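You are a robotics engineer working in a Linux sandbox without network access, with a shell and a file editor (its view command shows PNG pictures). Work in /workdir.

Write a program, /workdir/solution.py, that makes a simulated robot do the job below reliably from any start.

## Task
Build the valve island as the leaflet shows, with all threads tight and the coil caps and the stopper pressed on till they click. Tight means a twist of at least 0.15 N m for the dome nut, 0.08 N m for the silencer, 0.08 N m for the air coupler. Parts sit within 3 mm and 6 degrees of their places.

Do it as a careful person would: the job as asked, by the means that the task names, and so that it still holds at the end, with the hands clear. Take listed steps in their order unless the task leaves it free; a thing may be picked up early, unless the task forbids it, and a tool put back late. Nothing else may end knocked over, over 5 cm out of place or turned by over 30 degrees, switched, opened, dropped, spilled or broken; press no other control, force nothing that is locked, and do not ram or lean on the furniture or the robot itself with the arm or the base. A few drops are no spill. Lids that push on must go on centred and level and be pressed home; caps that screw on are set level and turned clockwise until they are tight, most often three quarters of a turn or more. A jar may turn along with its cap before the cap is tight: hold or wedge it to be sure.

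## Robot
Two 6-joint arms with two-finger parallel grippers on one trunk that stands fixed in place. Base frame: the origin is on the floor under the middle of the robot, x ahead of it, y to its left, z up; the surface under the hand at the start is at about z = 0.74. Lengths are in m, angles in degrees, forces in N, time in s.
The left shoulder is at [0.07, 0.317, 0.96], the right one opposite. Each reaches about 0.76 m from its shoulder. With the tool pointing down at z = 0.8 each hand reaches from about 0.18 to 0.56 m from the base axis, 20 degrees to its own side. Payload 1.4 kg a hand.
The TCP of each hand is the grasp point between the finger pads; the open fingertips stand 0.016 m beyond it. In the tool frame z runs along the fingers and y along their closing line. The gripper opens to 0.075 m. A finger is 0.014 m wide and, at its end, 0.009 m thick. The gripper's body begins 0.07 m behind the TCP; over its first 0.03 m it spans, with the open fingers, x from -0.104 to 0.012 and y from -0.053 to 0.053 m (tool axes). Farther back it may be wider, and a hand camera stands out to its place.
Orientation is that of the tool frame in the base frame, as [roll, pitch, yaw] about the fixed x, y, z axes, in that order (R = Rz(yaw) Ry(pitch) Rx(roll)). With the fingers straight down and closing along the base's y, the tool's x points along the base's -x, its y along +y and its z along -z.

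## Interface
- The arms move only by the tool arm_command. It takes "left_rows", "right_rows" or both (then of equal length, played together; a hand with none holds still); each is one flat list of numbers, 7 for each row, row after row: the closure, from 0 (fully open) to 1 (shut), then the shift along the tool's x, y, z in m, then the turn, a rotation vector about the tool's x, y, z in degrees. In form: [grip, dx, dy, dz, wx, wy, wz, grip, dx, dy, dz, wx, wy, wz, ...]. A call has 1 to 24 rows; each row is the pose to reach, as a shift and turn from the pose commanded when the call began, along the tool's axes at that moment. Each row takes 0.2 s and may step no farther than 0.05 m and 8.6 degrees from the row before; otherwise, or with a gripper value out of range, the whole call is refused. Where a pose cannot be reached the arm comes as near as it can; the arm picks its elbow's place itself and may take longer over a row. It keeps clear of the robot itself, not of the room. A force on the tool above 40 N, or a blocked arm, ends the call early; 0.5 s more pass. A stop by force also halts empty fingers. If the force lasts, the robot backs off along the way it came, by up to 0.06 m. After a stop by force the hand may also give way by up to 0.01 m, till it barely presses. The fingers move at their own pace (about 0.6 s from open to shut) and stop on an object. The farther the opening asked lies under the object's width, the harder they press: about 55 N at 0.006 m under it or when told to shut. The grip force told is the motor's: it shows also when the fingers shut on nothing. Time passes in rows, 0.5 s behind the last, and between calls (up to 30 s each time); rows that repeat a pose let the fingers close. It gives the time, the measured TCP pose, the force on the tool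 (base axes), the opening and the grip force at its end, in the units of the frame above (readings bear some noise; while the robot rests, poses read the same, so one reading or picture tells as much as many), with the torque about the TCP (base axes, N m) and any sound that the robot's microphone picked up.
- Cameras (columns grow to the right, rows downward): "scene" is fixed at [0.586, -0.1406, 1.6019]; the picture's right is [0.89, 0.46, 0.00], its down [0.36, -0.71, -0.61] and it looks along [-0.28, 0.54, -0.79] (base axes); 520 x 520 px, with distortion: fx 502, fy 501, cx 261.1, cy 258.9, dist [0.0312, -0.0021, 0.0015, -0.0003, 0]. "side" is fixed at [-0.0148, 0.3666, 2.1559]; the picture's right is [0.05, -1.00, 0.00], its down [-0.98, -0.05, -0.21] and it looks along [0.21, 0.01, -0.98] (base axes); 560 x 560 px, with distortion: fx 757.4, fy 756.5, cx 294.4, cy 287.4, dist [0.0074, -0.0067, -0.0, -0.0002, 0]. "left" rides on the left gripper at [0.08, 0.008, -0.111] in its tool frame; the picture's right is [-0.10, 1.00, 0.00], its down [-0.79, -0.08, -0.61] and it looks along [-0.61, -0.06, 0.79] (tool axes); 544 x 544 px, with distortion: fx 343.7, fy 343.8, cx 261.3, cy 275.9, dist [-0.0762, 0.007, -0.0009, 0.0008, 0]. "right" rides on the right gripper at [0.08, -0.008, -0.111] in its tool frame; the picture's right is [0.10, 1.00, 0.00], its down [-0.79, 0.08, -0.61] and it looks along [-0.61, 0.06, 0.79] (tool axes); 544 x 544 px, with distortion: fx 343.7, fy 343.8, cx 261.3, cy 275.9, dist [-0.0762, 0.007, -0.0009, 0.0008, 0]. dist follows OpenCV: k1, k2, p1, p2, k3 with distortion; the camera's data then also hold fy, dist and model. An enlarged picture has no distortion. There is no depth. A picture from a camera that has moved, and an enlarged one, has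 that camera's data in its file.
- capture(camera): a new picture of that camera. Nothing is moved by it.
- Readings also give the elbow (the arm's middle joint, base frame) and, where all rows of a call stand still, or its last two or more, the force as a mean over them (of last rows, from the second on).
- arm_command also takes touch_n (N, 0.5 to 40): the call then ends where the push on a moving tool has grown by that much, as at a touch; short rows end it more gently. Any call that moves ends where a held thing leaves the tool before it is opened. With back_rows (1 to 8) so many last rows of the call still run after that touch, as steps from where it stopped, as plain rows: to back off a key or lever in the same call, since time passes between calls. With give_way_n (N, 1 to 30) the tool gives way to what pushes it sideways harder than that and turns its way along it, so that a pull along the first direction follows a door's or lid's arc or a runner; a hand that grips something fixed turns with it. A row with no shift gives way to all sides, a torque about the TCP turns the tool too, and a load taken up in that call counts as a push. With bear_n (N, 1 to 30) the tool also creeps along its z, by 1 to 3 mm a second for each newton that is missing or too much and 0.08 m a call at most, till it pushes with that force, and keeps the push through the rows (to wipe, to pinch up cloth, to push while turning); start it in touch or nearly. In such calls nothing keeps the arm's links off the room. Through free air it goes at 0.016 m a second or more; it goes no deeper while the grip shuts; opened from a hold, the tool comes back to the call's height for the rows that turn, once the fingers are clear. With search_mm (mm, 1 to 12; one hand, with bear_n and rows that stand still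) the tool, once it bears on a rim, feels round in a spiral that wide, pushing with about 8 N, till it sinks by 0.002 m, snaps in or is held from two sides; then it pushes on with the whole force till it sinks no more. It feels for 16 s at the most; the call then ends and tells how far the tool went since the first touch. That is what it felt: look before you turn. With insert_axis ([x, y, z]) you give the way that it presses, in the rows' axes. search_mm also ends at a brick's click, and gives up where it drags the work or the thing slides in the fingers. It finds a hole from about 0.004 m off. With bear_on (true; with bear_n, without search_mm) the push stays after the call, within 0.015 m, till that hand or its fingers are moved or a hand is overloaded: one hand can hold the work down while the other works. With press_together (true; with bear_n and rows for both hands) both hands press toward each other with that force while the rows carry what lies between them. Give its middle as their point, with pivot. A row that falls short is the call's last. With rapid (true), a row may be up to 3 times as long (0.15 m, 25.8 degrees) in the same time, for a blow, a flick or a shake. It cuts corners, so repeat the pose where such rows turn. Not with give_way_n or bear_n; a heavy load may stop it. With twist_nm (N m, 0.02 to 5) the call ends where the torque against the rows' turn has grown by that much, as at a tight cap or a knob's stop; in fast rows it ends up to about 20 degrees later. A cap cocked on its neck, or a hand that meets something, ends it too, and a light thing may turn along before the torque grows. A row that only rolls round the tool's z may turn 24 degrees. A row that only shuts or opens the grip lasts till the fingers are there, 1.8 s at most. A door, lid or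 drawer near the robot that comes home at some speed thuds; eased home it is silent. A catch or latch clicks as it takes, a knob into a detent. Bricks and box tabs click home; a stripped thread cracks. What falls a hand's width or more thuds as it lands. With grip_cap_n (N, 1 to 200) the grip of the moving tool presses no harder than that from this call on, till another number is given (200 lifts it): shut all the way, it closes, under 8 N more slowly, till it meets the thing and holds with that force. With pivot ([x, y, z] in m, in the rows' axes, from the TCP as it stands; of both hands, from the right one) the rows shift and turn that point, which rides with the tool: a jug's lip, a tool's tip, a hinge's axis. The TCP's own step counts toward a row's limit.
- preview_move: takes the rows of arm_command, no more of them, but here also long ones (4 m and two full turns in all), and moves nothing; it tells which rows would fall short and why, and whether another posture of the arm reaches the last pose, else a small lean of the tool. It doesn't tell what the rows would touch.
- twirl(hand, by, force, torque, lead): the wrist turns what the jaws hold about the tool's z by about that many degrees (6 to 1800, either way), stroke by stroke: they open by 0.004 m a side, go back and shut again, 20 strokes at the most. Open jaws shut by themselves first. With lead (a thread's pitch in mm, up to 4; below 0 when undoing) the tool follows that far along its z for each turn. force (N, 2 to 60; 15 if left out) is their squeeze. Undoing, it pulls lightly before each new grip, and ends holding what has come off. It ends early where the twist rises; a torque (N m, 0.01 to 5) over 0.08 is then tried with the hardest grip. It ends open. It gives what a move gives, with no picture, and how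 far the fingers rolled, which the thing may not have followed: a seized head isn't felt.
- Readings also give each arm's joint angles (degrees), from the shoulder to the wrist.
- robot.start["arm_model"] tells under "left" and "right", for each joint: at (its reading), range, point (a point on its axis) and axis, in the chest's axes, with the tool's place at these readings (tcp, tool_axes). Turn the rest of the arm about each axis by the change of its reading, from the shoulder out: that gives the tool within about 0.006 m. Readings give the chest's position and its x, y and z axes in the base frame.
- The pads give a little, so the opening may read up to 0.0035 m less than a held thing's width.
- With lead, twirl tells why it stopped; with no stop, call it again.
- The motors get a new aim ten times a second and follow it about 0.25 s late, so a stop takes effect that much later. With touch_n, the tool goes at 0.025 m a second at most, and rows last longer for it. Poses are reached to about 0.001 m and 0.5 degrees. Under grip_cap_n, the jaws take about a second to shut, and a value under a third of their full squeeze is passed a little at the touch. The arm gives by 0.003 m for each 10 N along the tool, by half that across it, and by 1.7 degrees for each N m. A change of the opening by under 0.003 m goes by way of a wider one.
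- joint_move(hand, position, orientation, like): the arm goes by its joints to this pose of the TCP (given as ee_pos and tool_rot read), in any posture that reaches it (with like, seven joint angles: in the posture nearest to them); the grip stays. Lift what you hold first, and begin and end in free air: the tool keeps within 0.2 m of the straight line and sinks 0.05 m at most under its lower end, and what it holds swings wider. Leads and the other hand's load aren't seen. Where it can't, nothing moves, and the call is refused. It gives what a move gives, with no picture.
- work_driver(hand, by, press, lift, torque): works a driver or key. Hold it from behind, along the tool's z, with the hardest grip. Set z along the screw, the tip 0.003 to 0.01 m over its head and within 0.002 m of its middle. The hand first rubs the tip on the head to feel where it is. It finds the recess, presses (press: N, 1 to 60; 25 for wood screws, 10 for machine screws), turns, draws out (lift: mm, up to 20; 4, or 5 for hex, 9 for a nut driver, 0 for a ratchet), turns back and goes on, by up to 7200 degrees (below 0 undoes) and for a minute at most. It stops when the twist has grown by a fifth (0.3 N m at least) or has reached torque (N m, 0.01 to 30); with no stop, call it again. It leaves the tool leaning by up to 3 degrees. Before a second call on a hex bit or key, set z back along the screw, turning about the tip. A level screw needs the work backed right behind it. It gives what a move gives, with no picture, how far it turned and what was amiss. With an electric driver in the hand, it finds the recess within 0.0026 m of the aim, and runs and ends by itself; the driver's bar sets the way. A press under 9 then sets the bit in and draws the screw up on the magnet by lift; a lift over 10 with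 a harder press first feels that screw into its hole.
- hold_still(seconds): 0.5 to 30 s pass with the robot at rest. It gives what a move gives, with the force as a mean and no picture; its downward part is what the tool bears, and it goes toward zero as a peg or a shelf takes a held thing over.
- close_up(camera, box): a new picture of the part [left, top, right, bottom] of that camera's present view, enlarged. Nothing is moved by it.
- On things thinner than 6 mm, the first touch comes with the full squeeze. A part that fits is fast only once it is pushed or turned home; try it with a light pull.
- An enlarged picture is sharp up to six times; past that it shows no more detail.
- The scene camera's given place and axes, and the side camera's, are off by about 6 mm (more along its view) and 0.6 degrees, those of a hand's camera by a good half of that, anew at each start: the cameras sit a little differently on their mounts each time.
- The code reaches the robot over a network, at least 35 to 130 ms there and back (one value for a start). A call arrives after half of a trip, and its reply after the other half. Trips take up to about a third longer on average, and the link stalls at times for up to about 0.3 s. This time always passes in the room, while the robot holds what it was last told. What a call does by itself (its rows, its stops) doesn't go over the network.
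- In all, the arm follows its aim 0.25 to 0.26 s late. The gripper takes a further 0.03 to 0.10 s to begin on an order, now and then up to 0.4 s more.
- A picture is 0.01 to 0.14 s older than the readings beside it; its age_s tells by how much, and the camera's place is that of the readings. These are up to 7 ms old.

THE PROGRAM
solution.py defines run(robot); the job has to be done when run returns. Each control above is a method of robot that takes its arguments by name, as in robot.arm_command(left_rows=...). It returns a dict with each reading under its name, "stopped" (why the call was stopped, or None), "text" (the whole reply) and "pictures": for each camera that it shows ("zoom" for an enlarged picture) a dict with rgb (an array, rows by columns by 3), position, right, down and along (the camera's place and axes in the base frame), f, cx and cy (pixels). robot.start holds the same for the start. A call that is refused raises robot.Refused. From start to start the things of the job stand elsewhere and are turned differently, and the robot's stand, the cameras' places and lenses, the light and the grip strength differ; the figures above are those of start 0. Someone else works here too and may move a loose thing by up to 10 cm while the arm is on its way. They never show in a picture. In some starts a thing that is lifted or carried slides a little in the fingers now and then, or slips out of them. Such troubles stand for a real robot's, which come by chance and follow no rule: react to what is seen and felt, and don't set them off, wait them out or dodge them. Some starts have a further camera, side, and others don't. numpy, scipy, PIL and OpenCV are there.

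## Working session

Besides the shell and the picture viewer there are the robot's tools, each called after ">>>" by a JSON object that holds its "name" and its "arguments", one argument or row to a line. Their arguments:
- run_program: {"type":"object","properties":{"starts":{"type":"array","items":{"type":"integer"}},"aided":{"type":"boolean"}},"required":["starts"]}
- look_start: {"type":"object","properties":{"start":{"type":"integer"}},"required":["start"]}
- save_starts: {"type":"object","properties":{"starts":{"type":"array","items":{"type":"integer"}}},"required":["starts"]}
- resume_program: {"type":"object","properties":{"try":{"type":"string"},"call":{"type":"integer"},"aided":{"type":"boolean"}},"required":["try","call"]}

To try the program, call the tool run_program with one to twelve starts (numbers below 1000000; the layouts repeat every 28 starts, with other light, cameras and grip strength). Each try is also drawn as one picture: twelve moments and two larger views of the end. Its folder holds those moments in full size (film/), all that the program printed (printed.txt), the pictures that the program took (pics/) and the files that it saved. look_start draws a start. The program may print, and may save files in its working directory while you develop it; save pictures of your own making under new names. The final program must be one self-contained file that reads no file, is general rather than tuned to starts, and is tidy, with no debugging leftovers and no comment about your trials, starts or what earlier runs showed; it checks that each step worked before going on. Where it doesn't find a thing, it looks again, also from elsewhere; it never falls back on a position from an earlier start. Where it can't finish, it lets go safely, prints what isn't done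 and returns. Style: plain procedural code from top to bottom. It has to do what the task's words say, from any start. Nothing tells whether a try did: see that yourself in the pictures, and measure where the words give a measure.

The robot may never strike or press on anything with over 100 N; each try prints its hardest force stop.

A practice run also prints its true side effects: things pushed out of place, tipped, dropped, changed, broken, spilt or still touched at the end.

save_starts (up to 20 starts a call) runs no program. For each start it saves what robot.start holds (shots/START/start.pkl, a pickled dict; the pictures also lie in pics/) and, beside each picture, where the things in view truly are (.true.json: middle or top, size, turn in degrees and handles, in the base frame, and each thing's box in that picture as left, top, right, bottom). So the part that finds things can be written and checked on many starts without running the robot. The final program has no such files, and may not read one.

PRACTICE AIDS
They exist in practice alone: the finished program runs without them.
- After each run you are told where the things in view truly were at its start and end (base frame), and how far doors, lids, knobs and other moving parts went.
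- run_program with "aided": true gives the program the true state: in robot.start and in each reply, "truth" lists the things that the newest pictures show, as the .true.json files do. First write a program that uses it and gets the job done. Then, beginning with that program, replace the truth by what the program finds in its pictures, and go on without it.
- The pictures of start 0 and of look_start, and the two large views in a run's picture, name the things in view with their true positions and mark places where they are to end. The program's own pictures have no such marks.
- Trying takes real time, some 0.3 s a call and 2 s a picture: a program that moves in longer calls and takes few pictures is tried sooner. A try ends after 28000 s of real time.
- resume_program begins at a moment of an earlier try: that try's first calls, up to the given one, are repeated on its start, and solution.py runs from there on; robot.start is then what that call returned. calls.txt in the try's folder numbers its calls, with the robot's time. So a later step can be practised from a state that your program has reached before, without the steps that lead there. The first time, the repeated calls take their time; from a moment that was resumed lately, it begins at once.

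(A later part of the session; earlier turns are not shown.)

```bash
cd /workdir; cat src/k_handling.py src/k_pushing.py
```

```text
# ---------------------------------------------------------------- taking and putting down

LEAST_RATE = 0.05 * DEG / MM


def glide(cell, hand, poses, opening=None, last=4 * MM):
    """Moves the tool through true poses on straight lines, slowing down toward the last one."""
    postures, start = [], tool_pose(cell, hand)
    for end in poses:
        gap = unshift(inverse(start) @ end)
        postures += straight(cell, hand, start, end, paced(norm(gap[:3]) + 0.2 * norm(gap[3:]), 8 * MM, 0.03, last if end is poses[-1] else 0.02))
        start = end
    return drive(cell, hand, [row(q, opening) for q in postures + postures[-1:]])


def draw_back(cell, hand):
    """Lifts a hand off the work; where the robot's body or anything else is in that way, by the roomiest of some others."""
    for attempt in range(4):
        tool = tool_pose(cell, hand)
        goal = backed_off(tool, HOVER)
        if attempt or gap_to_itself(hand, joints_for(cell, hand, goal[None]))[0] < 0:
            ways = cell.random.normal(size=(60, 3))
            ways *= np.sign(ways[:, 2:]) * HOVER / norm(ways)[:, None]
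            postures = [joints_for(cell, hand, moved(np.tile(tool, (len(ways), 1, 1)), ways * k)) for k in (0.4, 1)]
            gaps = sum(np.minimum(gaps_along(cell, hand, q, obstacles(cell)), 0.1 * room_in_joints(q)) for q in postures)
            goal = moved(tool, ways[(gaps + 0.2 * ways[:, 2]).argmax()])
        try:
            return glide(cell, hand, [goal], last=0.015)
        except RuntimeError as mishap:
            print(f"drawing back: {mishap}")


def run_in(cell, hand, goal, heights):
    """Joint readings at some distances before a pose, on a straight way along which no joint stands still.

    A joint that keeps turning one way keeps its friction, so the error seen at one stop holds for the next.
    """
    J = jacobian(hand, joints_for(cell, hand, goal))
    way = (goal - backed_off(goal, 1.0))[:3, 3]
    rates = np.linalg.solve(J, np.r_[way, 0, 0, 0])
    rates[[0, 2, 5]] = np.array([1, np.sign(rates[2]), -1]) * np.maximum(abs(rates[[0, 2, 5]]) * [0, 1, 0], LEAST_RATE)
    rates[[1, 3, 4]] = np.linalg.solve(J[:3, [1, 3, 4]], way - J[:3, [0, 2, 5]] @ rates[[0, 2, 5]])
    turning = J[3:] @ rates
    poses = [backed_off(goal, h) for h in heights]
    poses = np.array([pose(shift([0, 0, 0, *-turning * max(h, 0)])[:3, :3] @ T[:3, :3], T[:3, 3]) for h, T in zip(heights, poses)])
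    return joints_for(cell, hand, poses, np.sign(rates))


def arrive(cell, hand, goal, height, opening=None, without=()):
    """Travels to the stop at a height before a pose."""
    first, *rest = run_in(cell, hand, goal, height + np.array([16, 8, 3, 0]) * MM)
    travel(cell, hand, first, opening, without, rest)


def close_in(cell, hand, goal, height, free=True):
    """Goes on toward a pose till a height before it, taking up any error on the way."""
    arm = cell.arms[hand]
    now = norm((tool_pose(cell, hand) - goal)[:3, 3])
    k = paced(max(now - height, MM), 6 * MM, 10 * MM, 3 * MM)
    first, *rest = run_in(cell, hand, goal, [now, *now + (height - now) * k])
    taken_up = np.minimum(k * max(1, (now - height) / max(now - 2 * MM, MM)), 1)
    postures = [q + (arm.q - first) * (1 - share) for q, share in zip(rest, taken_up)]
    return drive(cell, hand, [row(q) for q in postures + postures[-1:]], free)


def bear_down(cell, hand, goal, force):
    """Lowers the tool slowly to a pose, and presses down there."""
    start = tool_pose(cell, hand)
    postures = straight(cell, hand, start, goal, paced(norm((goal - start)[:3, 3]), 3 * MM, 4 * MM, 3 * MM))
    push = np.r_[-force * UP, 0, 0, 0]
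    return drive(cell, hand, [row(q) for q in postures] + [row(postures[-1], push=push * k) for k in (0.5, 1, 1)], free=False)


def work_fingers(cell, hand, opening, force=None):
    """Opens or shuts the fingers where they are; shut, they press with the force."""
    options = {} if force is None else {"grip_cap_n": float(force)}
    rows = [float(np.clip(1 - opening / FULL_OPENING, 0, 1)), 0, 0, 0, 0, 0, 0]
    cell.arms[hand].opening = opening
    for attempt in range(2):
        reply = cell.robot.arm_command(**{hand + "_rows": rows}, **options)
        take_readings(cell, reply)
        if not reply["stopped"]:
            return
        lose_aim(cell, hand)


def others_than(cell, thing):
    return [other for other in cell.things if other is not thing]


def height_of(kind, T):
    """How far a part at the pose T is over the table."""
    return apply(T, MODELS[kind].corners)[:, 2].min() - TABLE


def measure_part(cell, view, thing):
    """Finds the followed part in a view."""
    least = 0.25 if thing.kind == "coupler" else 0.4
    fit = measure(cell, view, MODELS[thing.kind], lambda x: part_pose(cell, x), others_than(cell, thing), least)
    thing.pose = part_pose(cell)
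    return fit


def view_part(cell, hand, thing, margin):
    """An enlarged picture of the followed part."""
    thing.pose = part_pose(cell)
    return shoot(cell, hand, middle_of(thing), MODELS[thing.kind].radius + margin)


def held_pose(cell):
    return cell.part_start @ shift(cell.x[PART])


def loosen_grip(cell, doubt):
    """Admits that the held part may have slid between the pads."""
    frame = tool_pose(cell, cell.holder) @ pose(p=0.5 * TIP * UP)
    loosen_part(cell, frame, doubt * np.array([1, 0.1, 1, 10, 50, 10]))


def find_in_hand(cell, view, thing):
    """Measures the held part, allowing for ever larger slides if it isn't where it was."""
    for doubt in (0, 1.5 * MM, 5 * MM):
        loosen_grip(cell, doubt)
        if measure_part(cell, view, thing):
            cell.arms[cell.holder].load = apply(held_pose(cell), body_balls(thing.kind)[:, :3])
            return
    raise RuntimeError(f"the {thing.kind} is not in the fingers as it was")


def follow(cell, thing):
    """Has the filter follow a loose part from its last known place."""
    spin = min(3 * MM / MODELS[thing.kind].radius, 0.3) if MODELS[thing.kind].symmetry != ROUND or thing.pose[2, 2] < 0.9 else 0.01
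    level = abs(height_of(thing.kind, thing.pose)) < 1.5 * MM and not crowded(thing, cell.things)
    set_part(cell, thing.pose, [4 * MM, 4 * MM, 0.3 * MM, 0.005, 0.005, spin] if level else [4 * MM, 4 * MM, 2.5 * MM, 0.07, 0.07, spin])


def look_closer(cell, thing):
    """Measures a loose part with a hand's camera; one that is not there is struck off, and False is given."""
    view = look_at(cell, middle_of(thing), (0.2, 0.38))
    follow(cell, thing)
    if view is not None and not measure_part(cell, view_part(cell, view.hand, thing, 0.02), thing):
        take_stock(cell, view)
    return any(thing is other for other in cell.things)


def note_grip(cell, hand, place):
    """Tells the filter that the fingers have drawn the part to their middle and, if its width says so, squared it."""
    reframe_part(cell, hand)
    askew = np.arccos(min(abs(held_pose(cell)[1, :3] @ place.axis), 1))
    frame = pose(tool_pose(cell, hand)[:3, :3], apply(part_pose(cell), place.point))
    loosen_part(cell, frame, [0.7 * MM + 5 * MM * askew, 3 * MM, 0.4 * MM + 5 * MM * askew, 4 * DEG + askew / 2, DEG + askew / 4, 10 * DEG + askew / 2])
    doubt = 0.6 * DEG + askew * (0.4 if cell.arms[hand].width > place.width + MM else 0.05)

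    def misfit(x):
        held = cell.part_start @ shift(x[PART])
        return np.array([apply(held, place.point)[1], held[0, :3] @ place.axis, held[2, :3] @ place.axis])
    learn(cell, misfit, np.diag(np.array([0.3 * MM, doubt, doubt]) ** -2.0))


def depth_of(thing, tool):
    """How far under a part's top the fingertips stand at a tool pose."""
    return apply(thing.pose, MODELS[thing.kind].corners)[:, 2].max() - apply(tool, TIP * UP)[2]


def best_opening(cell, thing, tool, width):
    """The opening that leaves the fingers most room between a part and all that is round it."""
    openings, columns = np.minimum(width + np.arange(6, 25, 3) * MM, FULL_OPENING), obstacles(cell, [thing])
    gaps = np.array([min(clearance(columns, tool[None], balls)[0], above_table(tool[None], balls)[0] + 7 * MM)
                     for balls in map(hand_balls, openings)])
    return openings[(np.exp((width - openings) / (6 * MM)) + np.exp(-gaps / (3 * MM))).argmin()]


def hover_over(cell, plan):
    """Brings the open fingers over a part and measures it; tells whether the planned grasp still suits it.

    A part that the platform will hide from there is measured from elsewhere first.
    """
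    hand, thing, grasp = plan.hand, plan.thing, plan.grasp
    hidden = sight_gaps(backed_off(thing.pose @ grasp.tool, HOVER), thing.pose @ grasp.tool) < 6 * MM
    if hidden and not look_closer(cell, thing):
        return False
    for attempt in range(3):
        goal = thing.pose @ grasp.tool
        arrive(cell, hand, goal, max(HOVER, depth_of(thing, goal) + 12 * MM), best_opening(cell, thing, goal, grasp.opening))
        if not hidden:
            follow(cell, thing)
        if not measure_part(cell, view_part(cell, hand, thing, 0.018), thing) and not hidden:
            cell.things = others_than(cell, thing)
            take_stock(cell, shoot(cell, hand))
            return False
        gap = unshift(inverse(goal) @ thing.pose @ grasp.tool)
        cost = pose_costs(cell, hand, (thing.pose @ grasp.tool)[None], grasp.opening + 6 * MM, obstacles(cell, [thing]))
        if cost == np.inf and norm((thing.pose - plan.start)[:3, 3]) > 2 * MM:
            return False
        if norm(gap[:3]) < 7 * MM and norm(gap[3:]) < 6 * DEG:
            return True
    return False


def line_up(cell, hand, goal, width):
    """Moves the hovering fingers sideways till a part of some width is sure to pass between them."""
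    height = norm((tool_pose(cell, hand) - goal)[:3, 3])
    for attempt in range(3):
        if abs((inverse(goal) @ tool_pose(cell, hand))[1, 3]) > max((cell.arms[hand].opening - width) / 2 - 3 * MM, (2.5 + attempt) * MM):
            glide(cell, hand, [backed_off(goal, height)], last=2 * MM)


def reach_grip(cell, hand, goal, place, slack=3.5 * MM):
    """Lowers the open fingers round a part and corrects where they end; for a flat part they come down on its support."""
    beyond, weights = (0, [1, 0.7, 1]) if place.floor else (-3 * MM, [0.6, 0.2, 0.5])
    close_in(cell, hand, goal, beyond, bool(place.floor))
    for attempt in range(5 if place.floor else 3):
        miss = (tool_pose(cell, hand) - goal)[:3, 3]
        if norm(miss @ goal[:3, :3] * weights) < (2.5 + 0.3 * attempt) * MM:
            break
        if place.floor and attempt < 4 and cell.arms[hand].force[2] < 4:
            glide(cell, hand, [goal], last=2 * MM)
        elif not place.floor and attempt < 2:
            glide(cell, hand, [backed_off(goal, 10 * MM)])
            close_in(cell, hand, moved(goal, miss * [-0.5, -0.5, 0]), beyond, False)
    if miss[2] > slack:
        raise RuntimeError("the fingers are held up on their way down")


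def shut_on(cell, hand, thing, place, widest=0.0):
    """Grips a part, and checks its width."""
    work_fingers(cell, hand, 0, place.force)
    if not place.width - 2.8 * MM < cell.arms[hand].width < max(place.width, widest) + 4.5 * MM:
        raise RuntimeError(f"the fingers missed the {thing.kind}")


def take(cell, plan):
    """Grips a part, a nut above its flange, and lifts it; gives False where it turns out to lie otherwise than planned."""
    hand, thing, grasp = plan.hand, plan.thing, plan.grasp
    thing.pose, cell.handled = plan.start, thing
    cell.tried.append(plan.start @ grasp.tool)
    if not hover_over(cell, plan):
        return False
    line_up(cell, hand, thing.pose @ grasp.tool, grasp.opening)
    close_in(cell, hand, thing.pose @ grasp.tool, 12 * MM)
    measure_part(cell, view_part(cell, hand, thing, 0.01), thing)
    reach_grip(cell, hand, thing.pose @ grasp.tool, grasp.site, 9 * MM)
    opening = cell.arms[hand].opening
    shut_on(cell, hand, thing, grasp.site, grasp.opening)
    if thing.kind == "nut" and cell.arms[hand].width > grasp.site.width + 1.3 * MM and thing.pose[2, 2] > 0.9:
        higher = moved(tool_pose(cell, hand), 2.5 * MM * UP)
        work_fingers(cell, hand, opening)
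        glide(cell, hand, [higher], last=2 * MM)
        shut_on(cell, hand, thing, grasp.site, grasp.opening)
    note_grip(cell, hand, grasp.site)
    glide(cell, hand, [backed_off(tool_pose(cell, hand), HOVER)], last=0.015)
    find_in_hand(cell, view_part(cell, hand, thing, 0.008), thing)
    cell.tried.pop()
    return True


def let_go(cell, hand, thing):
    """Opens the fingers a little and draws them up, clear of the part; the robot may have eased its aim meanwhile."""
    arm, tool = cell.arms[hand], tool_pose(cell, hand)
    reframe_part(cell, None)
    thing.pose, arm.load = part_pose(cell), np.zeros((0, 3))
    work_fingers(cell, hand, best_opening(cell, thing, tool, arm.width) * 0.7 + arm.width * 0.3)
    arm.lag_doubt[:3, :3] += 0.15 * AIM_LOST[:3, :3]
    glide(cell, hand, [backed_off(tool, max(depth_of(thing, tool) + 12 * MM, 25 * MM))], last=0.015)


def lower_onto(cell, hand, thing, goal):
    """Carries the held part over a pose, sees how it lies in the fingers, and lowers it."""
    for attempt in range(2):
        arrive(cell, hand, goal @ inverse(held_pose(cell)), 20 * MM, without=[thing])
        before = held_pose(cell)
        loosen_grip(cell, 0.3 * MM)
        find_in_hand(cell, view_part(cell, hand, thing, 0.008), thing)
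        if norm(unshift(inverse(before) @ held_pose(cell))[3:]) < 5 * DEG:
            break
    close_in(cell, hand, goal @ inverse(held_pose(cell)), -2 * MM, False)


def put_aside(cell, thing, later_costs=None):
    """Sets the held part down, upright if its grip allows, on a free spot that later_costs(spots, columns) favours."""
    hand, columns = cell.holder, obstacles(cell, [thing])
    for attempt in range(3):
        spots = free_spots(cell, thing.kind, columns)
        onward = later_costs(spots, columns) if later_costs else np.zeros(12 * len(spots))
        release = plan_release(cell, hand, thing, inverse(held_pose(cell)), cell.arms[hand].width, spots, onward, columns)
        if release.cost == np.inf:
            release.pose = release.rest = moved(thing.pose, UP * (5 * MM - height_of(thing.kind, thing.pose)))
        lower_onto(cell, hand, thing, release.pose)
        landed = height_of(thing.kind, part_pose(cell)) < 9 * MM
        if not landed or release.pose[2, 2] < 0.999:
            cell.tried.append(tool_pose(cell, hand))
        if landed or attempt == 2:
            break
        glide(cell, hand, [backed_off(tool_pose(cell, hand), HOVER)], last=0.015)
        loosen_manifold(cell, 3 * MM)
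    let_go(cell, hand, thing)
    thing.pose = moved(release.rest, (thing.pose - release.pose)[:3, 3] * [1, 1, 0])


# ---------------------------------------------------------------- pushing a part to where it can be gripped
#
# The pusher is the end of the shut fingers or, for a longer reach, the end of the bar, held aslope.
# Its path has six poses: high and low over the start, the start, the stop, low and high over the stop.

STRANDED = 11
POOR_GRASP = 16
FAIR_PICK = 6
FINGER_END = TIP_CORNERS * [1, 0.01, 1]
BAR_END = np.array([[89, -8, 0], [89, 8, 0]]) * MM
BAR_GRASPS = [Record(site=place, tool=grasp_at(place, side, tilt * DEG), opening=place.width, cost=4 + place.cost + abs(tilt) / 40)
              for place in (site((-x, 0, 4), 90, 16, 1, 55, x / 40) for x in (20, 45, 70)) for side in (1, -1) for tilt in (-30, -15, 0, 20, 35, 47)]


def stranded(cell, thing):
    """Whether a part lies so that there will be no fair grasp on it."""
    columns = surroundings(cell, thing)
    return not any(grasp.cost < STRANDED for count in (1500, 12000, 40000) for hand in working_hands(cell)
                   for grasp in rough_grasps(cell, hand, thing, count, columns))


def push_ways(cell, thing, held):
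    """The shifts that take a part, without meeting anything, toward places where it could be gripped, and what each leaves to do."""
    lengths, place, columns = np.arange(0, 0.26, 0.015)[:, None], SITES[thing.kind][0], surroundings(cell, thing)
    ways = copies(48)[:, :3, 0] * lengths[..., None]
    ends = middle_of(thing) * [1, 1, 0] + TABLE * UP + ways
    balls, near = apply(thing.pose, body_balls(thing.kind)[:, :3]), obstacles(cell, [thing] + held)
    gaps = np.array([gap_to(near, balls + way).min(-1) for way in ways[:, :, None]])
    x, y, _ = np.moveaxis(apply(inverse(cell.bench), ends), -1, 0)
    free = np.logical_and.accumulate((gaps > min(gaps[0, 0] - MM, 6 * MM)) & (abs(x) < 0.52) & (y > -0.14)
                                     & (ends[..., 0] > min(ends[0, 0, 0] - MM, 0.18)))
    grasps = copies(12)[:, None] @ np.array([grasp_at(place, 1, tilt * DEG) for tilt in (-28, -10, 15, 32, 46)])
    tools = np.array([pose(p=end) @ grasps for end in ends[free]]).reshape(-1, 4, 4)
    costs = np.full(free.shape, 20.0)
    for hand in working_hands(cell):
        costs[free] = np.minimum(costs[free], 2 * pose_costs(cell, hand, tools, place.width + 12 * MM, columns).reshape(-1, 60).min(1))
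    costs[1:] = (costs[1:] + costs[:-1]) / 2
    left = np.minimum.accumulate((np.where(costs < 12, costs, np.inf) + lengths / 0.01)[::-1])[::-1] - lengths / 0.01
    good = free & (lengths > 0.025) & (lengths < 0.125) & (left < np.inf)
    return Record(ways=ways[good], costs=(left + lengths / 0.06)[good])


def strew_pushes(random, thing, ways, held, count):
    """Random paths for the fingers, or for the held bar, that push a part along some ways; each with its cost and its way."""
    k = random.integers(len(ways.ways), size=count)
    ahead, askew = ways.ways[k] / norm(ways.ways[k])[:, None], random.normal(0, 12, count) * DEG
    quarters = random.integers(-1, 2 if held else 3, count)
    pitch, roll = random.uniform(*([(4, -36), (40, 36)] if held else [(-55, -30), (35, 30)]), (count, 2)).T * DEG
    R = turn(2, np.arctan2(ahead[:, 1], ahead[:, 0]) + askew + quarters * np.pi / 2) @ turn(1, pitch) @ turn(0, roll)
    R, end = (R, BAR_END) if held else (R @ FINGERS_DOWN, FINGER_END)
    corners, middle = apply(thing.pose, MODELS[thing.kind].corners), middle_of(thing)
    height, run_up = np.ptp(corners[:, 2]), random.uniform(8 * MM, 22 * MM, count)
    places = middle + ahead * (((corners - middle) @ ahead.T).min(0) - 9 * MM - run_up)[:, None] - R @ end.mean(0)
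    costs = ways.costs[k] + 6 * abs(np.sin(2 * askew)) + 2 * abs(roll)
    if held:
        overlap = np.minimum(random.uniform(10 * MM, 28 * MM, count), 0.45 * height / np.sin(pitch)) * abs(quarters)
        places += R[:, :, 0] * overlap[:, None]
        costs += 3 * pitch + 4 * np.exp(-overlap / (12 * MM))
    places[:, 2] = corners[:, 2].min() + np.clip(0.6 * height - 11 * MM, -5 * MM, MM) - (R[:, 2] @ end.T).min(1)
    ends = np.stack([pose(R, places), pose(R, places + ways.ways[k] + ahead * run_up[:, None])], 1)
    if held:
        low, high = moved(ends, 22 * MM * UP), moved(ends, [np.clip(0.42 - middle[0], -40 * MM, 45 * MM), 0, 65 * MM])
    else:
        low, high = backed_off(ends, 30 * MM), backed_off(ends, 70 * MM)
    return Record(paths=np.stack([high[:, 0], low[:, 0], ends[:, 0], ends[:, 1], low[:, 1], high[:, 1]], 1), costs=costs, ways=ways.ways[k])


def path_costs(cell, thing, held, paths, balls):
    """A charge for the narrowest gap that some balls have along each path; the part itself counts only on the way in."""
    columns, gaps = obstacles(cell, [thing] + held), np.ones(len(paths))
    for stage in (2, 3, 2.5, 1, 0, 4, 5, 2.2, 2.8, 2.1, 2.35, 2.65, 2.9, 0.5, 4.5):
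        good, k = gaps > 2 * MM, min(int(stage), 4)
        poses = paths[good, k] + (paths[good, k + 1] - paths[good, k]) * (stage - k)
        gaps[good] = np.minimum(gaps[good], clearance(np.vstack([columns, columns_of(thing)]) if stage <= 2 else columns, poses, balls))
    return np.where(gaps > 2 * MM, 14 * np.exp(-abs(gaps) / (5 * MM)), np.inf)


def open_pushes(cell, thing, held):
    """Random pushes on which the held bar meets nothing else, the cheapest first, or None."""
    ways = push_ways(cell, thing, held)
    if not len(ways.ways):
        return None
    many = strew_pushes(cell.random, thing, ways, held, 30000)
    if held:
        many.costs += path_costs(cell, thing, held, many.paths, body_balls("bar"))
    k = np.argsort(many.costs)[:np.isfinite(many.costs).sum()]
    return Record(paths=many.paths[k], costs=many.costs[k], ways=many.ways[k]) if len(k) else None


def best_push(cell, hand, thing, pushes, held, tool, limit=np.inf):
    """The best of some pushes for a hand whose pose in the pusher's frame is tool, if it costs less than the limit."""
    best, opening, columns = Record(cost=np.inf), 16 * MM * len(held), obstacles(cell, [thing] + held)
    some = np.flatnonzero(pushes.costs + 2.5 < limit)
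    for stage in (2, 3, 0, 5):
        some = some[room_in_joints(joints_for(cell, hand, pushes.paths[some, stage] @ tool)) > 0]
    for k in np.split(some, range(300, len(some), 300)):
        if not len(k) or pushes.costs[k[0]] + 2.5 >= limit:
            break
        paths = pushes.paths[k] @ tool
        costs = pushes.costs[k] + repeat_costs(cell, paths[:, 2])
        for stage, weight in ((2, 0.7), (3, 0.7), (0, 0.3), (5, 0.3)):
            costs[costs < limit] += weight * pose_costs(cell, hand, paths[costs < limit, stage], opening, columns, 0)
        costs[costs < limit] += path_costs(cell, thing, held, paths[costs < limit], hand_balls(opening))
        i = costs.argmin()
        if costs[i] < limit:
            best, limit = Record(cost=costs[i], hand=hand, path=paths[i], way=pushes.ways[k[i]], pushes=pushes, pick=None), costs[i]
    return best


def picking_costs(cell, hand, grasp, poses, columns):
    """What a grasp costs on the bar at each of some poses."""
    tools = poses.reshape(-1, 4, 4) @ grasp.tool
    return np.minimum(pose_costs(cell, hand, tools, grasp.opening + 10 * MM, columns) + repeat_costs(cell, tools), 30)


def plan_push(cell, thing):
    """The best push for a part; pick is the plan by which the bar has to be taken for it, if any."""
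    best, pushes = Record(cost=np.inf), open_pushes(cell, thing, [])
    for hand in working_hands(cell) if pushes else ():
        best = min(best, best_push(cell, hand, thing, pushes, [], np.eye(4), best.cost), key=lambda plan: plan.cost)
    for bar in loose_parts(cell, "bar") if best.cost > 16 and thing.kind != "bar" else ():
        columns, starts, pushes = obstacles(cell, [bar]), bar.pose @ copies(2), open_pushes(cell, thing, [bar])
        spots = free_spots(cell, "bar", columns).reshape(-1, 4, 4)
        spots = spots[clearance(columns, spots, body_balls("bar")) > 12 * MM]
        for hand, grasp in itertools.product(working_hands(cell), BAR_GRASPS) if pushes else ():
            costs = picking_costs(cell, hand, grasp, np.vstack([starts, spots]), columns) + FAIR_PICK * (np.arange(len(spots) + 2) > 1)
            if costs.min() < 2 * FAIR_PICK:
                push = best_push(cell, hand, thing, pushes, [bar], grasp.tool, best.cost - grasp.cost - costs.min())
                push.cost += grasp.cost + costs.min()
                push.pick = Record(cost=costs[:2].min(), hand=hand, thing=bar, grasp=grasp, start=starts[costs[:2].argmin()])
                best = min(best, push, key=lambda plan: plan.cost)
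    return best


def take_bar(cell, pick):
    """Takes the bar as planned for a push, and tells whether it did; one that lies badly for that is only laid better."""
    if pick.cost < FAIR_PICK:
        return take(cell, pick)
    onward = functools.partial(picking_costs, cell, pick.hand, pick.grasp)
    plan = plan_relay(cell, pick.thing, onward)
    if plan.cost == np.inf:
        raise RuntimeError("no grasp is open on the bar")
    if take(cell, plan):
        put_aside(cell, pick.thing, onward)
    return False


def sweep(cell, push, held):
    """Brings the pusher down behind a part, moves it slowly along the table, and lifts it off; tells whether the way there was clear."""
    hand, postures = push.hand, []
    goal = joints_for(cell, hand, push.path[0])
    cell.tried.append(push.path[2])
    if gaps_along(cell, hand, route(cell, hand, goal, held), obstacles(cell, held)).min() < 2 * MM:
        return False
    travel(cell, hand, goal, None if held else MM, held)
    measure_manifold(cell, shoot(cell, hand))
    glide(cell, hand, [push.path[1]])
    stops = [tool_pose(cell, hand), *push.path[2:]]
    for start, end in zip(stops, stops[1:]):
        postures += straight(cell, hand, start, end, paced(norm((end - start)[:3, 3]), 4 * MM, 8 * MM, 3 * MM))
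    loosen_manifold(cell, 3 * MM)
    drive(cell, hand, [row(q) for q in postures + postures[-1:]])
    return True


def push_part(cell, thing):
    """Pushes a part once toward a place where it can be gripped, and finds it again; gives False if no push is open."""
    if not look_closer(cell, thing):
        return True
    plan = plan_push(cell, thing)
    if plan.cost == np.inf:
        return False
    held = [] if plan.pick is None else [plan.pick.thing]
    if held and not take_bar(cell, plan.pick):
        return True
    for attempt in range(3):
        push = best_push(cell, plan.hand, thing, plan.pushes, held, inverse(held_pose(cell)) if held else np.eye(4))
        if push.cost < np.inf and sweep(cell, push, held):
            thing.pose = moved(thing.pose, push.way)
            break
    if held:
        put_aside(cell, held[0])
    cell.things, cell.handled = others_than(cell, thing), thing
    if gap_to(columns_of(cell.things[0]), middle_of(thing)) < 0.15:
        regain_manifold(cell)
    search(cell, survey(cell), lambda: shortfall(cell, thing.kind) <= 0, 6)
    return True
```

```bash
cd /workdir; cat src/l_mounting.py src/n_job.py
```

```text
# ---------------------------------------------------------------- fitting parts on the manifold

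PRESSED = ("cap", "stopper")


def over_seat(cell, seat, height):
    """The tool's pose that holds the part at a height over a pose on the manifold."""
    return moved(manifold_pose(cell) @ seat, UP * height) @ inverse(held_pose(cell))


def seat_error(cell, seat, x=None):
    """How the followed part lies off a pose on the manifold, along and about the manifold's axes."""
    return unshift(pose(p=-seat[:3, 3]) @ inverse(manifold_pose(cell, x)) @ part_pose(cell, x) @ inverse(pose(seat[:3, :3])))


def look_at_seat(cell, thing, whole=False):
    """Measures the manifold and the held part in one picture, after a wider one if asked."""
    if whole:
        thing.pose = part_pose(cell)
        find_work(cell, shoot(cell, cell.holder))
    view = view_part(cell, cell.holder, thing, max(0.045 - MODELS[thing.kind].radius, 0.012))
    if not measure_manifold(cell, view) and not whole:
        find_work(cell, shoot(cell, cell.holder))
    find_in_hand(cell, view, thing)


def enter(cell, plan, seat):
    """Lowers the held part onto its pins or stud, or into its hole; where it lands beside them, it hops and tries again."""
    hand, thing, entry, dip = plan.hand, plan.thing, seat.entry, max(6 * MM + seat.rest / 3, 0.28 * seat.entry)
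    cell.tried.append(over_seat(cell, plan.seat, 0))
    arrive(cell, hand, over_seat(cell, plan.seat, entry), 22 * MM, without=[thing])
    loosen_grip(cell, 0.3 * MM)
    look_at_seat(cell, thing, True)
    sight = (inverse(manifold_pose(cell)) @ (part_pose(cell) - camera_pose(cell, hand)))[:3, 3] * [1, 1, 0]
    goal = moved(plan.seat, seat.lead * sight / norm(sight))
    for attempt in range(10):
        if pose_costs(cell, hand, over_seat(cell, goal, seat.rest + 2 * MM)[None], cell.arms[hand].width, obstacles(cell, [thing])) == np.inf:
            raise RuntimeError(f"the {thing.kind} has slid too far in the fingers")
        if attempt or norm(seat_error(cell, goal)[:2]) > 6 * MM or norm(seat_error(cell, goal)[3:]) > 4 * DEG:
            arrive(cell, hand, over_seat(cell, goal, entry), 8 * MM, without=[thing])
        else:
            close_in(cell, hand, over_seat(cell, goal, entry), 9 * MM)
        look_at_seat(cell, thing)
        close_in(cell, hand, over_seat(cell, goal, entry), -dip, False)
        loosen_manifold(cell, 0.7 * MM)
        loosen_grip(cell, 0.3 * MM)
        look_at_seat(cell, thing)
        height = seat_error(cell, goal)[2]
        if thing.kind in THREADED and not seat.rest < height < entry and (height < entry or cell.arms[hand].force[2] > 2):
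            learn(cell, lambda x: seat_error(cell, goal, x)[2:3] - np.clip(height, seat.rest, entry), np.eye(1) / (0.4 * MM) ** 2)
        error = seat_error(cell, goal)
        sunk = error[2] < max(entry - dip / 2, (entry + seat.rest) / 2) + 1.5 * MM * (thing.kind == "nut")
        if sunk and norm(error[:2]) < (1.7 * MM if thing.kind == "nut" else 2.5 * MM):
            learn(cell, lambda x: seat_error(cell, plan.seat, x)[:2], np.eye(2) / (0.4 * MM) ** 2)
            thing.seat, thing.fast = moved(plan.seat, UP * seat.rest), False
            return
        glide(cell, hand, [moved(tool_pose(cell, hand), UP * (entry + 10 * MM - error[2]))], last=0.01)
        loosen_manifold(cell, 0.7 * MM)
    raise RuntimeError(f"the {thing.kind} does not go onto its seat")


def clicked(cell):
    """Whether a catch was heard to take, and not to give again."""
    return max(cell.sounds.rfind("snap"), cell.sounds.rfind("click")) > cell.sounds.rfind("pop")


def press_home(cell, hand, goal, forces):
    """Presses down at a pose ever harder till a click is heard, and eases off."""
    for force in forces:
        if not clicked(cell):
            bear_down(cell, hand, goal, force)
    bear_down(cell, hand, tool_pose(cell, hand), 0)


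def push_top(cell, thing):
    """Presses on a part that stands on its seat with the shut fingertips; gives the hand that did it."""
    top = MODELS[thing.kind].corners[:, 2].max() / MM
    stroke = plan_stroke(cell, thing, site((0, 0, top), 0, 0, top), STROKE_STEP, None)
    hover_seated(cell, stroke.hand, thing, stroke.grip, stroke.site)
    work_fingers(cell, stroke.hand, 0, 30)
    reach_grip(cell, stroke.hand, moved(thing.pose @ stroke.grip, 4 * MM * UP), stroke.site)
    press_home(cell, stroke.hand, thing.pose @ stroke.grip, (7, 12, 18, 25))
    glide(cell, stroke.hand, [backed_off(thing.pose @ stroke.grip, 25 * MM)], last=0.015)
    work_fingers(cell, stroke.hand, 30 * MM)
    return stroke.hand


def check_seat(cell, hand, thing, seat):
    """Looks, from elsewhere too, whether a part that was let go sits on its seat; one that does not is loose again."""
    loosen_manifold(cell, 1.5 * MM)
    goal, thing.seat = pose(thing.seat[:3, :3], seat.pose[:3, 3]), None
    remodel(cell)
    doubt = np.array([0.7 * MM, 0.7 * MM, 1.5 * MM, 2 * DEG, 2 * DEG, (8 if thing.kind in THREADED else 2) * DEG])
    for attempt in range(3):
        thing.pose = manifold_pose(cell) @ goal
        view = shoot(cell, hand) if hand and not attempt else look_at(cell, middle_of(thing), (0.16, 0.22))
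        if view is None:
            continue
        find_work(cell, view)
        for scale in (1, 3):
            set_part(cell, manifold_pose(cell) @ goal, scale * doubt)
            if measure_part(cell, view_part(cell, view.hand, thing, 0.012), thing):
                centred = learn(cell, lambda x: seat_error(cell, goal, x)[:2], np.eye(2) / (0.6 * MM) ** 2, limit=16) < 16
                error = seat_error(cell, goal)
                if centred and error[2] < (1.5 if thing.kind == "gasket" else 2.2) * MM and norm(error[3:5]) < 5 * DEG:
                    thing.seat = goal
                    return remodel(cell)
                cell.handled = None
                break
    thing.fast = False
    raise RuntimeError(f"the {thing.kind} does not sit right")


# ---------------------------------------------------------------- screwing
#
# A part is run down its thread in long strokes, till the twist rises. Then it is gripped anew,
# and turned on slowly till the twist is well over the one asked.

STROKE_STEP = 10 * DEG
PITCH = 1 * MM
TIGHT = {"nut": 0.15, "silencer": 0.08, "coupler": 0.08}
TURNING_SITES = {"nut": site((0, 0, 5.5), 90, 10, 3.5, 55),
                 "silencer": site((0, 0, 28), 90, 14, 21, 55),
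                 "coupler": site((0, 0, 34), 90, 21.8, 26, 55)}


def stroke_costs(cell, hand, thing, start, width):
    """The cost of each pose of a clockwise turn about a part from a tool pose, with shut and with open fingers."""
    poses = np.array([spun(start, -k * STROKE_STEP, thing.pose[:3, 3]) for k in range(36)])
    columns = obstacles(cell, [thing])
    return [pose_costs(cell, hand, poses, width + margin, columns) for margin in (4 * MM, 10 * MM)]


def longest_stroke(shut, wide, most):
    """The merit and the angle of the best stroke from the first of some poses."""
    ahead = np.arange(1, int(most / STROKE_STEP + 1.5))
    angles = ahead * STROKE_STEP
    merits = angles * max(1, 2 / most) - 0.35 / angles - np.cumsum(np.where(shut[ahead] < 3, 0.06 * shut[ahead] ** 2, np.inf)) - 0.4 * wide[ahead]
    return merits.max(), angles[merits.argmax()] * np.isfinite(merits.max())


def plan_stroke(cell, thing, place, most, last_hand):
    """The best stroke on a seated part, a nut being gripped by its flats: the hand, its pose in the part's frame and the angle."""
    best = Record(merit=-np.inf)
    for hand, tilt in itertools.product(working_hands(cell), np.array([0, 15, 28, 40, -12]) * DEG):
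        start = thing.pose @ grasp_at(place, 1, tilt)
        shut, wide = stroke_costs(cell, hand, thing, start, place.width)
        for k in range(0, 36, 6 if thing.kind == "nut" else 1):
            merit, angle = longest_stroke(np.roll(shut, -k), np.roll(wide, -k), most)
            first = spun(start, -k * STROKE_STEP, thing.pose[:3, 3])
            merit -= 0.6 * wide[k] + 1.2 * abs(tilt) + 0.3 * (hand != last_hand) + 0.5 * repeat_costs(cell, first)
            if merit > best.merit:
                best = Record(merit=merit, hand=hand, site=place, grip=inverse(thing.pose) @ first, angle=angle)
    if best.merit == -np.inf:
        raise RuntimeError(f"no hand has room to work on the {thing.kind}")
    return best


def hover_seated(cell, hand, thing, grip, place):
    """Brings the open fingers over a part that is on the manifold; grip is the tool's pose in the part's frame."""
    for attempt in range(3):
        goal = thing.pose @ grip
        arrive(cell, hand, goal, depth_of(thing, goal) + 8 * MM, best_opening(cell, thing, goal, place.width))
        view = shoot(cell, hand, middle_of(thing), 0.055)
        if not measure_manifold(cell, view):
            find_work(cell, shoot(cell, hand))
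        set_part(cell, thing.pose, np.array([0.3 * MM, 0.3 * MM, 0.5 * MM, 0.5 * DEG, 0.5 * DEG, 8 * DEG]))
        if thing.kind == "nut" and measure_part(cell, view, thing):
            thing.seat = spun(thing.seat, seat_error(cell, thing.seat)[5])
        refresh(cell)
        gap = unshift(inverse(goal) @ thing.pose @ grip)
        if norm(gap[:3]) < 7 * MM and norm(gap[3:]) < 12 * DEG:
            break


def grip_seated(cell, hand, thing, grip, place):
    cell.tried.append(thing.pose @ grip)
    hover_seated(cell, hand, thing, grip, place)
    reach_grip(cell, hand, thing.pose @ grip, place, 3.5 * MM if thing.kind == "nut" else 6 * MM)
    shut_on(cell, hand, thing, place)
    cell.tried.pop()
    set_part(cell, thing.pose, np.full(6, 0.5 * MM))
    reframe_part(cell, hand)


def twist_on(cell, hand, angle, twist):
    """Turns the held part on from where the robot's aim stands, so that nothing shifts sideways; tells whether the twist rose that much."""
    tool, axis, n = tool_pose(cell, hand), part_pose(cell)[:3, 3], int(angle / (2.5 * DEG)) + 1
    steps = [unshift(inverse(tool) @ spun(tool, -angle * min(k + 1, n) / n, axis)) for k in range(n + 1)]
    rows = [float(x) for step in steps for x in (1, *step[:3], *step[3:] / DEG)]
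    reply = cell.robot.arm_command(**{hand + "_rows": rows}, twist_nm=float(twist))
    take_readings(cell, reply)
    lose_aim(cell, hand)
    return "torque" in (reply["stopped"] or "")


def turn_held(cell, hand, thing, angle, pace, twist, again=0.0):
    """Turns the held part clockwise about its own axis, bearing lightly on it; tells whether the twist rose that much.

    With again, the twist has to rise a second time within that further angle.
    """
    n, start = int(angle / pace) + 1, tool_pose(cell, hand)
    poses = np.array([spun(start, -angle * k / n, part_pose(cell)[:3, 3]) for k in range(n + 1)])
    lean = np.clip(np.diff(joints_for(cell, hand, poses), axis=0) / PRESLIDING, -1, 1)
    postures = list(joints_for(cell, hand, poses[1:], lean))
    risen = drive(cell, hand, [row(q, push=np.r_[-2 * UP, 0, 0, 0]) for q in postures + postures[-1:]], False, twist_nm=float(twist))
    if risen and again:
        risen = twist_on(cell, hand, again, twist)
    turned = (0.5 - unshift(tool_pose(cell, hand) @ inverse(start))[5]) % (2 * np.pi) - 0.5
    thing.seat = moved(spun(thing.seat, seat_error(cell, thing.seat)[5]), -UP * PITCH * turned / (2 * np.pi))
    return risen


def start_thread(cell, hand, thing):
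    """Gives the part its first turn, and feels by a light pull whether its thread has caught."""
    angle = longest_stroke(*stroke_costs(cell, hand, thing, tool_pose(cell, hand), cell.arms[hand].width), 150 * DEG)[1]
    height = tool_pose(cell, hand)[2, 3]
    turn_held(cell, hand, thing, max(angle, 30 * DEG), 7 * DEG, 0.2)
    if cell.arms[hand].force[2] > -2.5:
        bear_down(cell, hand, moved(tool_pose(cell, hand), 3 * MM * UP), -3)
    if tool_pose(cell, hand)[2, 3] > height + 5 * MM:
        thing.seat = None
        raise RuntimeError(f"the thread of the {thing.kind} has not caught")
    let_go(cell, hand, thing)


def screw_in(cell, hand, thing, seat):
    """Turns a part in its thread, stroke by stroke, till it is tight; gives the hand that did it."""
    snug, tight, pulls = False, False, 0
    for attempt in range(50):
        loosen_manifold(cell, 2 * MM)
        refresh(cell)
        left = (thing.seat - seat.pose)[2, 3] / PITCH * 2 * np.pi
        stroke = plan_stroke(cell, thing, TURNING_SITES[thing.kind], (80 if snug else 240) * DEG, hand)
        hand = stroke.hand
        grip_seated(cell, hand, thing, stroke.grip, stroke.site)
        if snug:
            twist = TIGHT[thing.kind] * np.clip(2.2 - 0.1 * pulls, 1.1, 1.45)
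            tight = turn_held(cell, hand, thing, 0.7 * stroke.angle, 2.5 * DEG, twist, 0.3 * stroke.angle)
            tight &= left < 300 * DEG or pulls > 1
            snug, pulls = left - stroke.angle < 300 * DEG, pulls + 1
        else:
            snug = turn_held(cell, hand, thing, stroke.angle, 7 * DEG, 0.15 if left - stroke.angle > 300 * DEG else 0.065)
            snug |= left - stroke.angle < -300 * DEG
        thing.seat[2, 3] = max(thing.seat[2, 3], seat.pose[2, 3] - PITCH)
        let_go(cell, hand, thing)
        if tight:
            return hand
    raise RuntimeError(f"the {thing.kind} does not come tight")


# ---------------------------------------------------------------- the leaflet

def step(kind, places, height, entry, rest=0, lead=0.0):
    """Parts of one kind: their poses on the manifold, and how far above them they meet their pins or holes, and their threads.

    Half hidden by the fingers, a part looks farther from the camera than it is, by lead.
    """
    return [Record(kind=kind, pose=pose(p=np.array([x, y, height]) * MM), entry=entry * MM, rest=rest * MM, lead=lead * MM) for x, y in places]


STEPS = [step("gasket", [(x, -12) for x in STATIONS], PLATE, 12),
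         step("valve", [(x, -12) for x in STATIONS], PLATE + 3, 9.5, lead=0.4),
         step("bar", [(0, -12)], 57, 15),
         step("nut", STUDS, 65, 7.1, 5.9, lead=0.4),
         step("coil", [(x, 25) for x in STATIONS], 39, 35, lead=1.7),
         step("cap", [(x, 25) for x in STATIONS], 65, 10, lead=1.1),
         step("silencer", VENTS, PLATE - 6, 7, 3, lead=1.0),
         step("coupler", [AIR_IN], PLATE - 6, 7.6, 3, lead=0.5),
         step("stopper", [FITTING], 26.5, 13, lead=1.3)]
SEATS = list(itertools.chain(*STEPS))
PATIENCE = 800


def occupant(cell, seat):
    """The part that is on a seat, if any."""
    return next((t for t in cell.things if t.kind == seat.kind and t.seat is not None and norm((t.seat - seat.pose)[:2, 3]) < 5 * MM), None)


def is_done(cell, seat):
    return occupant(cell, seat) is not None and occupant(cell, seat).fast


def loose_parts(cell, kind):
    return [t for t in cell.things if t.kind == kind and t.seat is None]


def surroundings(cell, thing):
    """The obstacles as they will stand when a part's turn comes."""
    earlier = list(itertools.takewhile(lambda seat: seat.kind != thing.kind, SEATS))
    gone = [t for t in cell.things if any(t.kind == seat.kind for seat in earlier)]
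    built = [columns_of(Record(kind=seat.kind, pose=manifold_pose(cell) @ seat.pose)) for seat in earlier]
    return np.vstack([obstacles(cell, [thing] + gone)] + built)


def adopt(cell, seat):
    """A part that is taken for loose but stands square on a seat becomes that seat's, yet to be checked."""
    driven = seat.kind in THREADED + PRESSED
    for thing in loose_parts(cell, seat.kind):
        own = inverse(manifold_pose(cell)) @ thing.pose
        offset, yaw = (own - seat.pose)[:3, 3], np.arctan2(own[1, 0], own[0, 0])
        if norm(offset[:2]) < 3 * MM and own[2, 2] > 0.99 and offset[2] < (seat.entry + MM if driven else 2 * MM):
            if driven or np.cos(yaw * MODELS[seat.kind].symmetry) > 0.98:
                thing.seat = pose(turn(2, yaw if driven else np.round(yaw / np.pi) * np.pi), seat.pose[:3, 3] + UP * np.clip(offset[2], 0, seat.rest))
                return thing
    return None


def free_hands(cell):
    """Lets go of a part on its seat, draws the hands up, and sets a loose part down."""
    if cell.holder is not None:
        work_fingers(cell, cell.holder, 0)
    if cell.holder is not None and cell.arms[cell.holder].width < 3 * MM:
        cell.arms[cell.holder].load, cell.holder = np.zeros((0, 3)), None
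    if cell.holder is not None and cell.handled.seat is not None:
        let_go(cell, cell.holder, cell.handled)
    for hand, arm in cell.arms.items():
        if arm.opening == 0 and hand != cell.holder:
            work_fingers(cell, hand, min(arm.width + 10 * MM, FULL_OPENING))
        if tool_pose(cell, hand)[2, 3] < TABLE + 0.1:
            draw_back(cell, hand)
    if cell.P[MANIFOLD, MANIFOLD][0, 0] > (10 * MM) ** 2:
        regain_manifold(cell)
    if cell.holder is not None:
        put_aside(cell, cell.handled)


def recover(cell):
    """After a mishap: frees the hands, forgets where the parts near it were, and looks anew."""
    free_hands(cell)
    if cell.handled is not None:
        place = middle_of(cell.handled)
        cell.things = [t for t in cell.things if t.seat is not None or t.kind not in WANTED or norm(middle_of(t) - place) > 0.08]
    loosen_manifold(cell, 2 * MM)
    survey(cell)


def recheck(cell):
    """Looks again at the gaskets and coils that nothing holds down yet, for a mishap may have pulled one off."""
    for seat in SEATS:
        stack = [t for t in cell.things if t.seat is not None and norm((t.seat - seat.pose)[:2, 3]) < MM]
        if seat.kind in ("gasket", "coil") and is_done(cell, seat) and len(stack) == 1:
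            check_seat(cell, None, stack[0], seat)


def bring_nearer(cell, thing):
    """Moves a stranded part by a poor grasp, or else pushes it; gives False if neither is open."""
    onward = functools.partial(onward_costs, cell, next(seat for seat in SEATS if seat.kind == thing.kind))
    plan = plan_relay(cell, thing, onward)
    if plan.cost == np.inf or plan.grasp.cost > POOR_GRASP:
        return push_part(cell, thing)
    if take(cell, plan):
        put_aside(cell, thing, onward)
    return True


def gather(cell):
    """While the bar is still free to push with, finds all parts, and brings up those that no grasp will suit when their turn comes."""
    left_alone, upset, sought = [], False, False
    complete = lambda: all(shortfall(cell, kind) <= 0 for kind in WANTED)
    cell.tried = []
    for attempt in range(10):
        try:
            if upset:
                recover(cell)
            upset = False
            if not sought and not complete():
                sought = True
                search(cell, survey(cell), complete, 14)
            parts = [t for kind in WANTED if kind != "bar" for t in loose_parts(cell, kind) if all(t is not other for other in left_alone)]
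            thing = next((t for t in parts if stranded(cell, t)), None)
            if thing is None:
                return
            if not bring_nearer(cell, thing):
                left_alone.append(thing)
        except (RuntimeError, cell.robot.Refused) as mishap:
            print(f"gathering: {mishap}")
            upset = True
    free_hands(cell)


def fetch(cell, seat):
    """Takes a loose part a step toward a seat; gives it once it has entered there, still held."""
    if not loose_parts(cell, seat.kind):
        search(cell, survey(cell), lambda: loose_parts(cell, seat.kind), 20)
    if not loose_parts(cell, seat.kind):
        raise RuntimeError(f"no {seat.kind} is to be found")
    plan = plan_move(cell, loose_parts(cell, seat.kind), seat)
    if plan is None or plan.cost > 2 * STRANDED:
        thing = loose_parts(cell, seat.kind)[0] if plan is None else plan.thing
        if stranded(cell, thing) and push_part(cell, thing):
            return None
    if plan is None:
        raise RuntimeError(f"no grasp is open on a {seat.kind}")
    if not take(cell, plan):
        return None
    if plan.seat is None:
        return put_aside(cell, plan.thing, functools.partial(onward_costs, cell, seat))
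    enter(cell, plan, seat)
    return plan.thing


def work_on(cell, seat):
    """Does the next thing that a seat needs: finds a part, moves it nearer, or fits and fastens it."""
    cell.sounds = ""
    thing = occupant(cell, seat) or adopt(cell, seat) or fetch(cell, seat)
    if thing is None:
        return
    cell.handled, hand = thing, cell.holder
    if thing.kind in THREADED:
        if hand is not None:
            start_thread(cell, hand, thing)
        hand = screw_in(cell, hand, thing, seat)
    elif hand is not None:
        press_home(cell, hand, over_seat(cell, thing.seat, 0), (8, 12) if thing.kind in PRESSED else (3,))
        let_go(cell, hand, thing)
    elif thing.kind in PRESSED:
        hand = push_top(cell, thing)
        thing.presses += 1
    thing.fast = thing.kind not in PRESSED or clicked(cell) or thing.presses > 1
    check_seat(cell, hand, thing, seat)


def finish_seat(cell, seat):
    """Works on a seat, and on any earlier one that has come undone, till it is done or too many tries have failed."""
    upset, mishaps, began = False, 0, cell.clock
    cell.tried = []
    for attempt in range(24):
        try:
            if upset:
                recover(cell)
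                if mishaps % 4 == 2:
                    recheck(cell)
            upset = False
            work_on(cell, next(seat for seat in SEATS if not is_done(cell, seat)))
        except (RuntimeError, cell.robot.Refused) as mishap:
            print(f"{seat.kind}: {mishap}")
            upset, mishaps = True, mishaps + 1
        if is_done(cell, seat):
            return
        if mishaps > 12 or cell.clock - began > PATIENCE:
            break
    raise RuntimeError(f"the {seat.kind} could not be fitted")


def withdraw(cell):
    """Frees the hands and folds the arms away, as far as that goes."""
    for attempt in range(3):
        try:
            free_hands(cell)
            for hand in SIDE:
                park(cell, hand)
            return
        except (RuntimeError, cell.robot.Refused) as mishap:
            print(f"withdrawing: {mishap}")
            cell.P[MANIFOLD, MANIFOLD] = np.diag([5 * MM, 5 * MM, 2 * DEG]) ** 2


def run(robot):
    cell = new_cell(robot)
    try:
        get_bearings(cell)
        take_inventory(cell)
        for seat in SEATS:
            if seat is SEATS[0] or seat.kind == "bar":
                gather(cell)
            finish_seat(cell, seat)
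    except (RuntimeError, robot.Refused) as mishap:
        print(f"Giving up: {mishap}")
    withdraw(cell)
    missing = [seat.kind for seat in SEATS if not is_done(cell, seat)]
    print("Not done: " + ", ".join(missing) if missing else "The valve island is built.")
```

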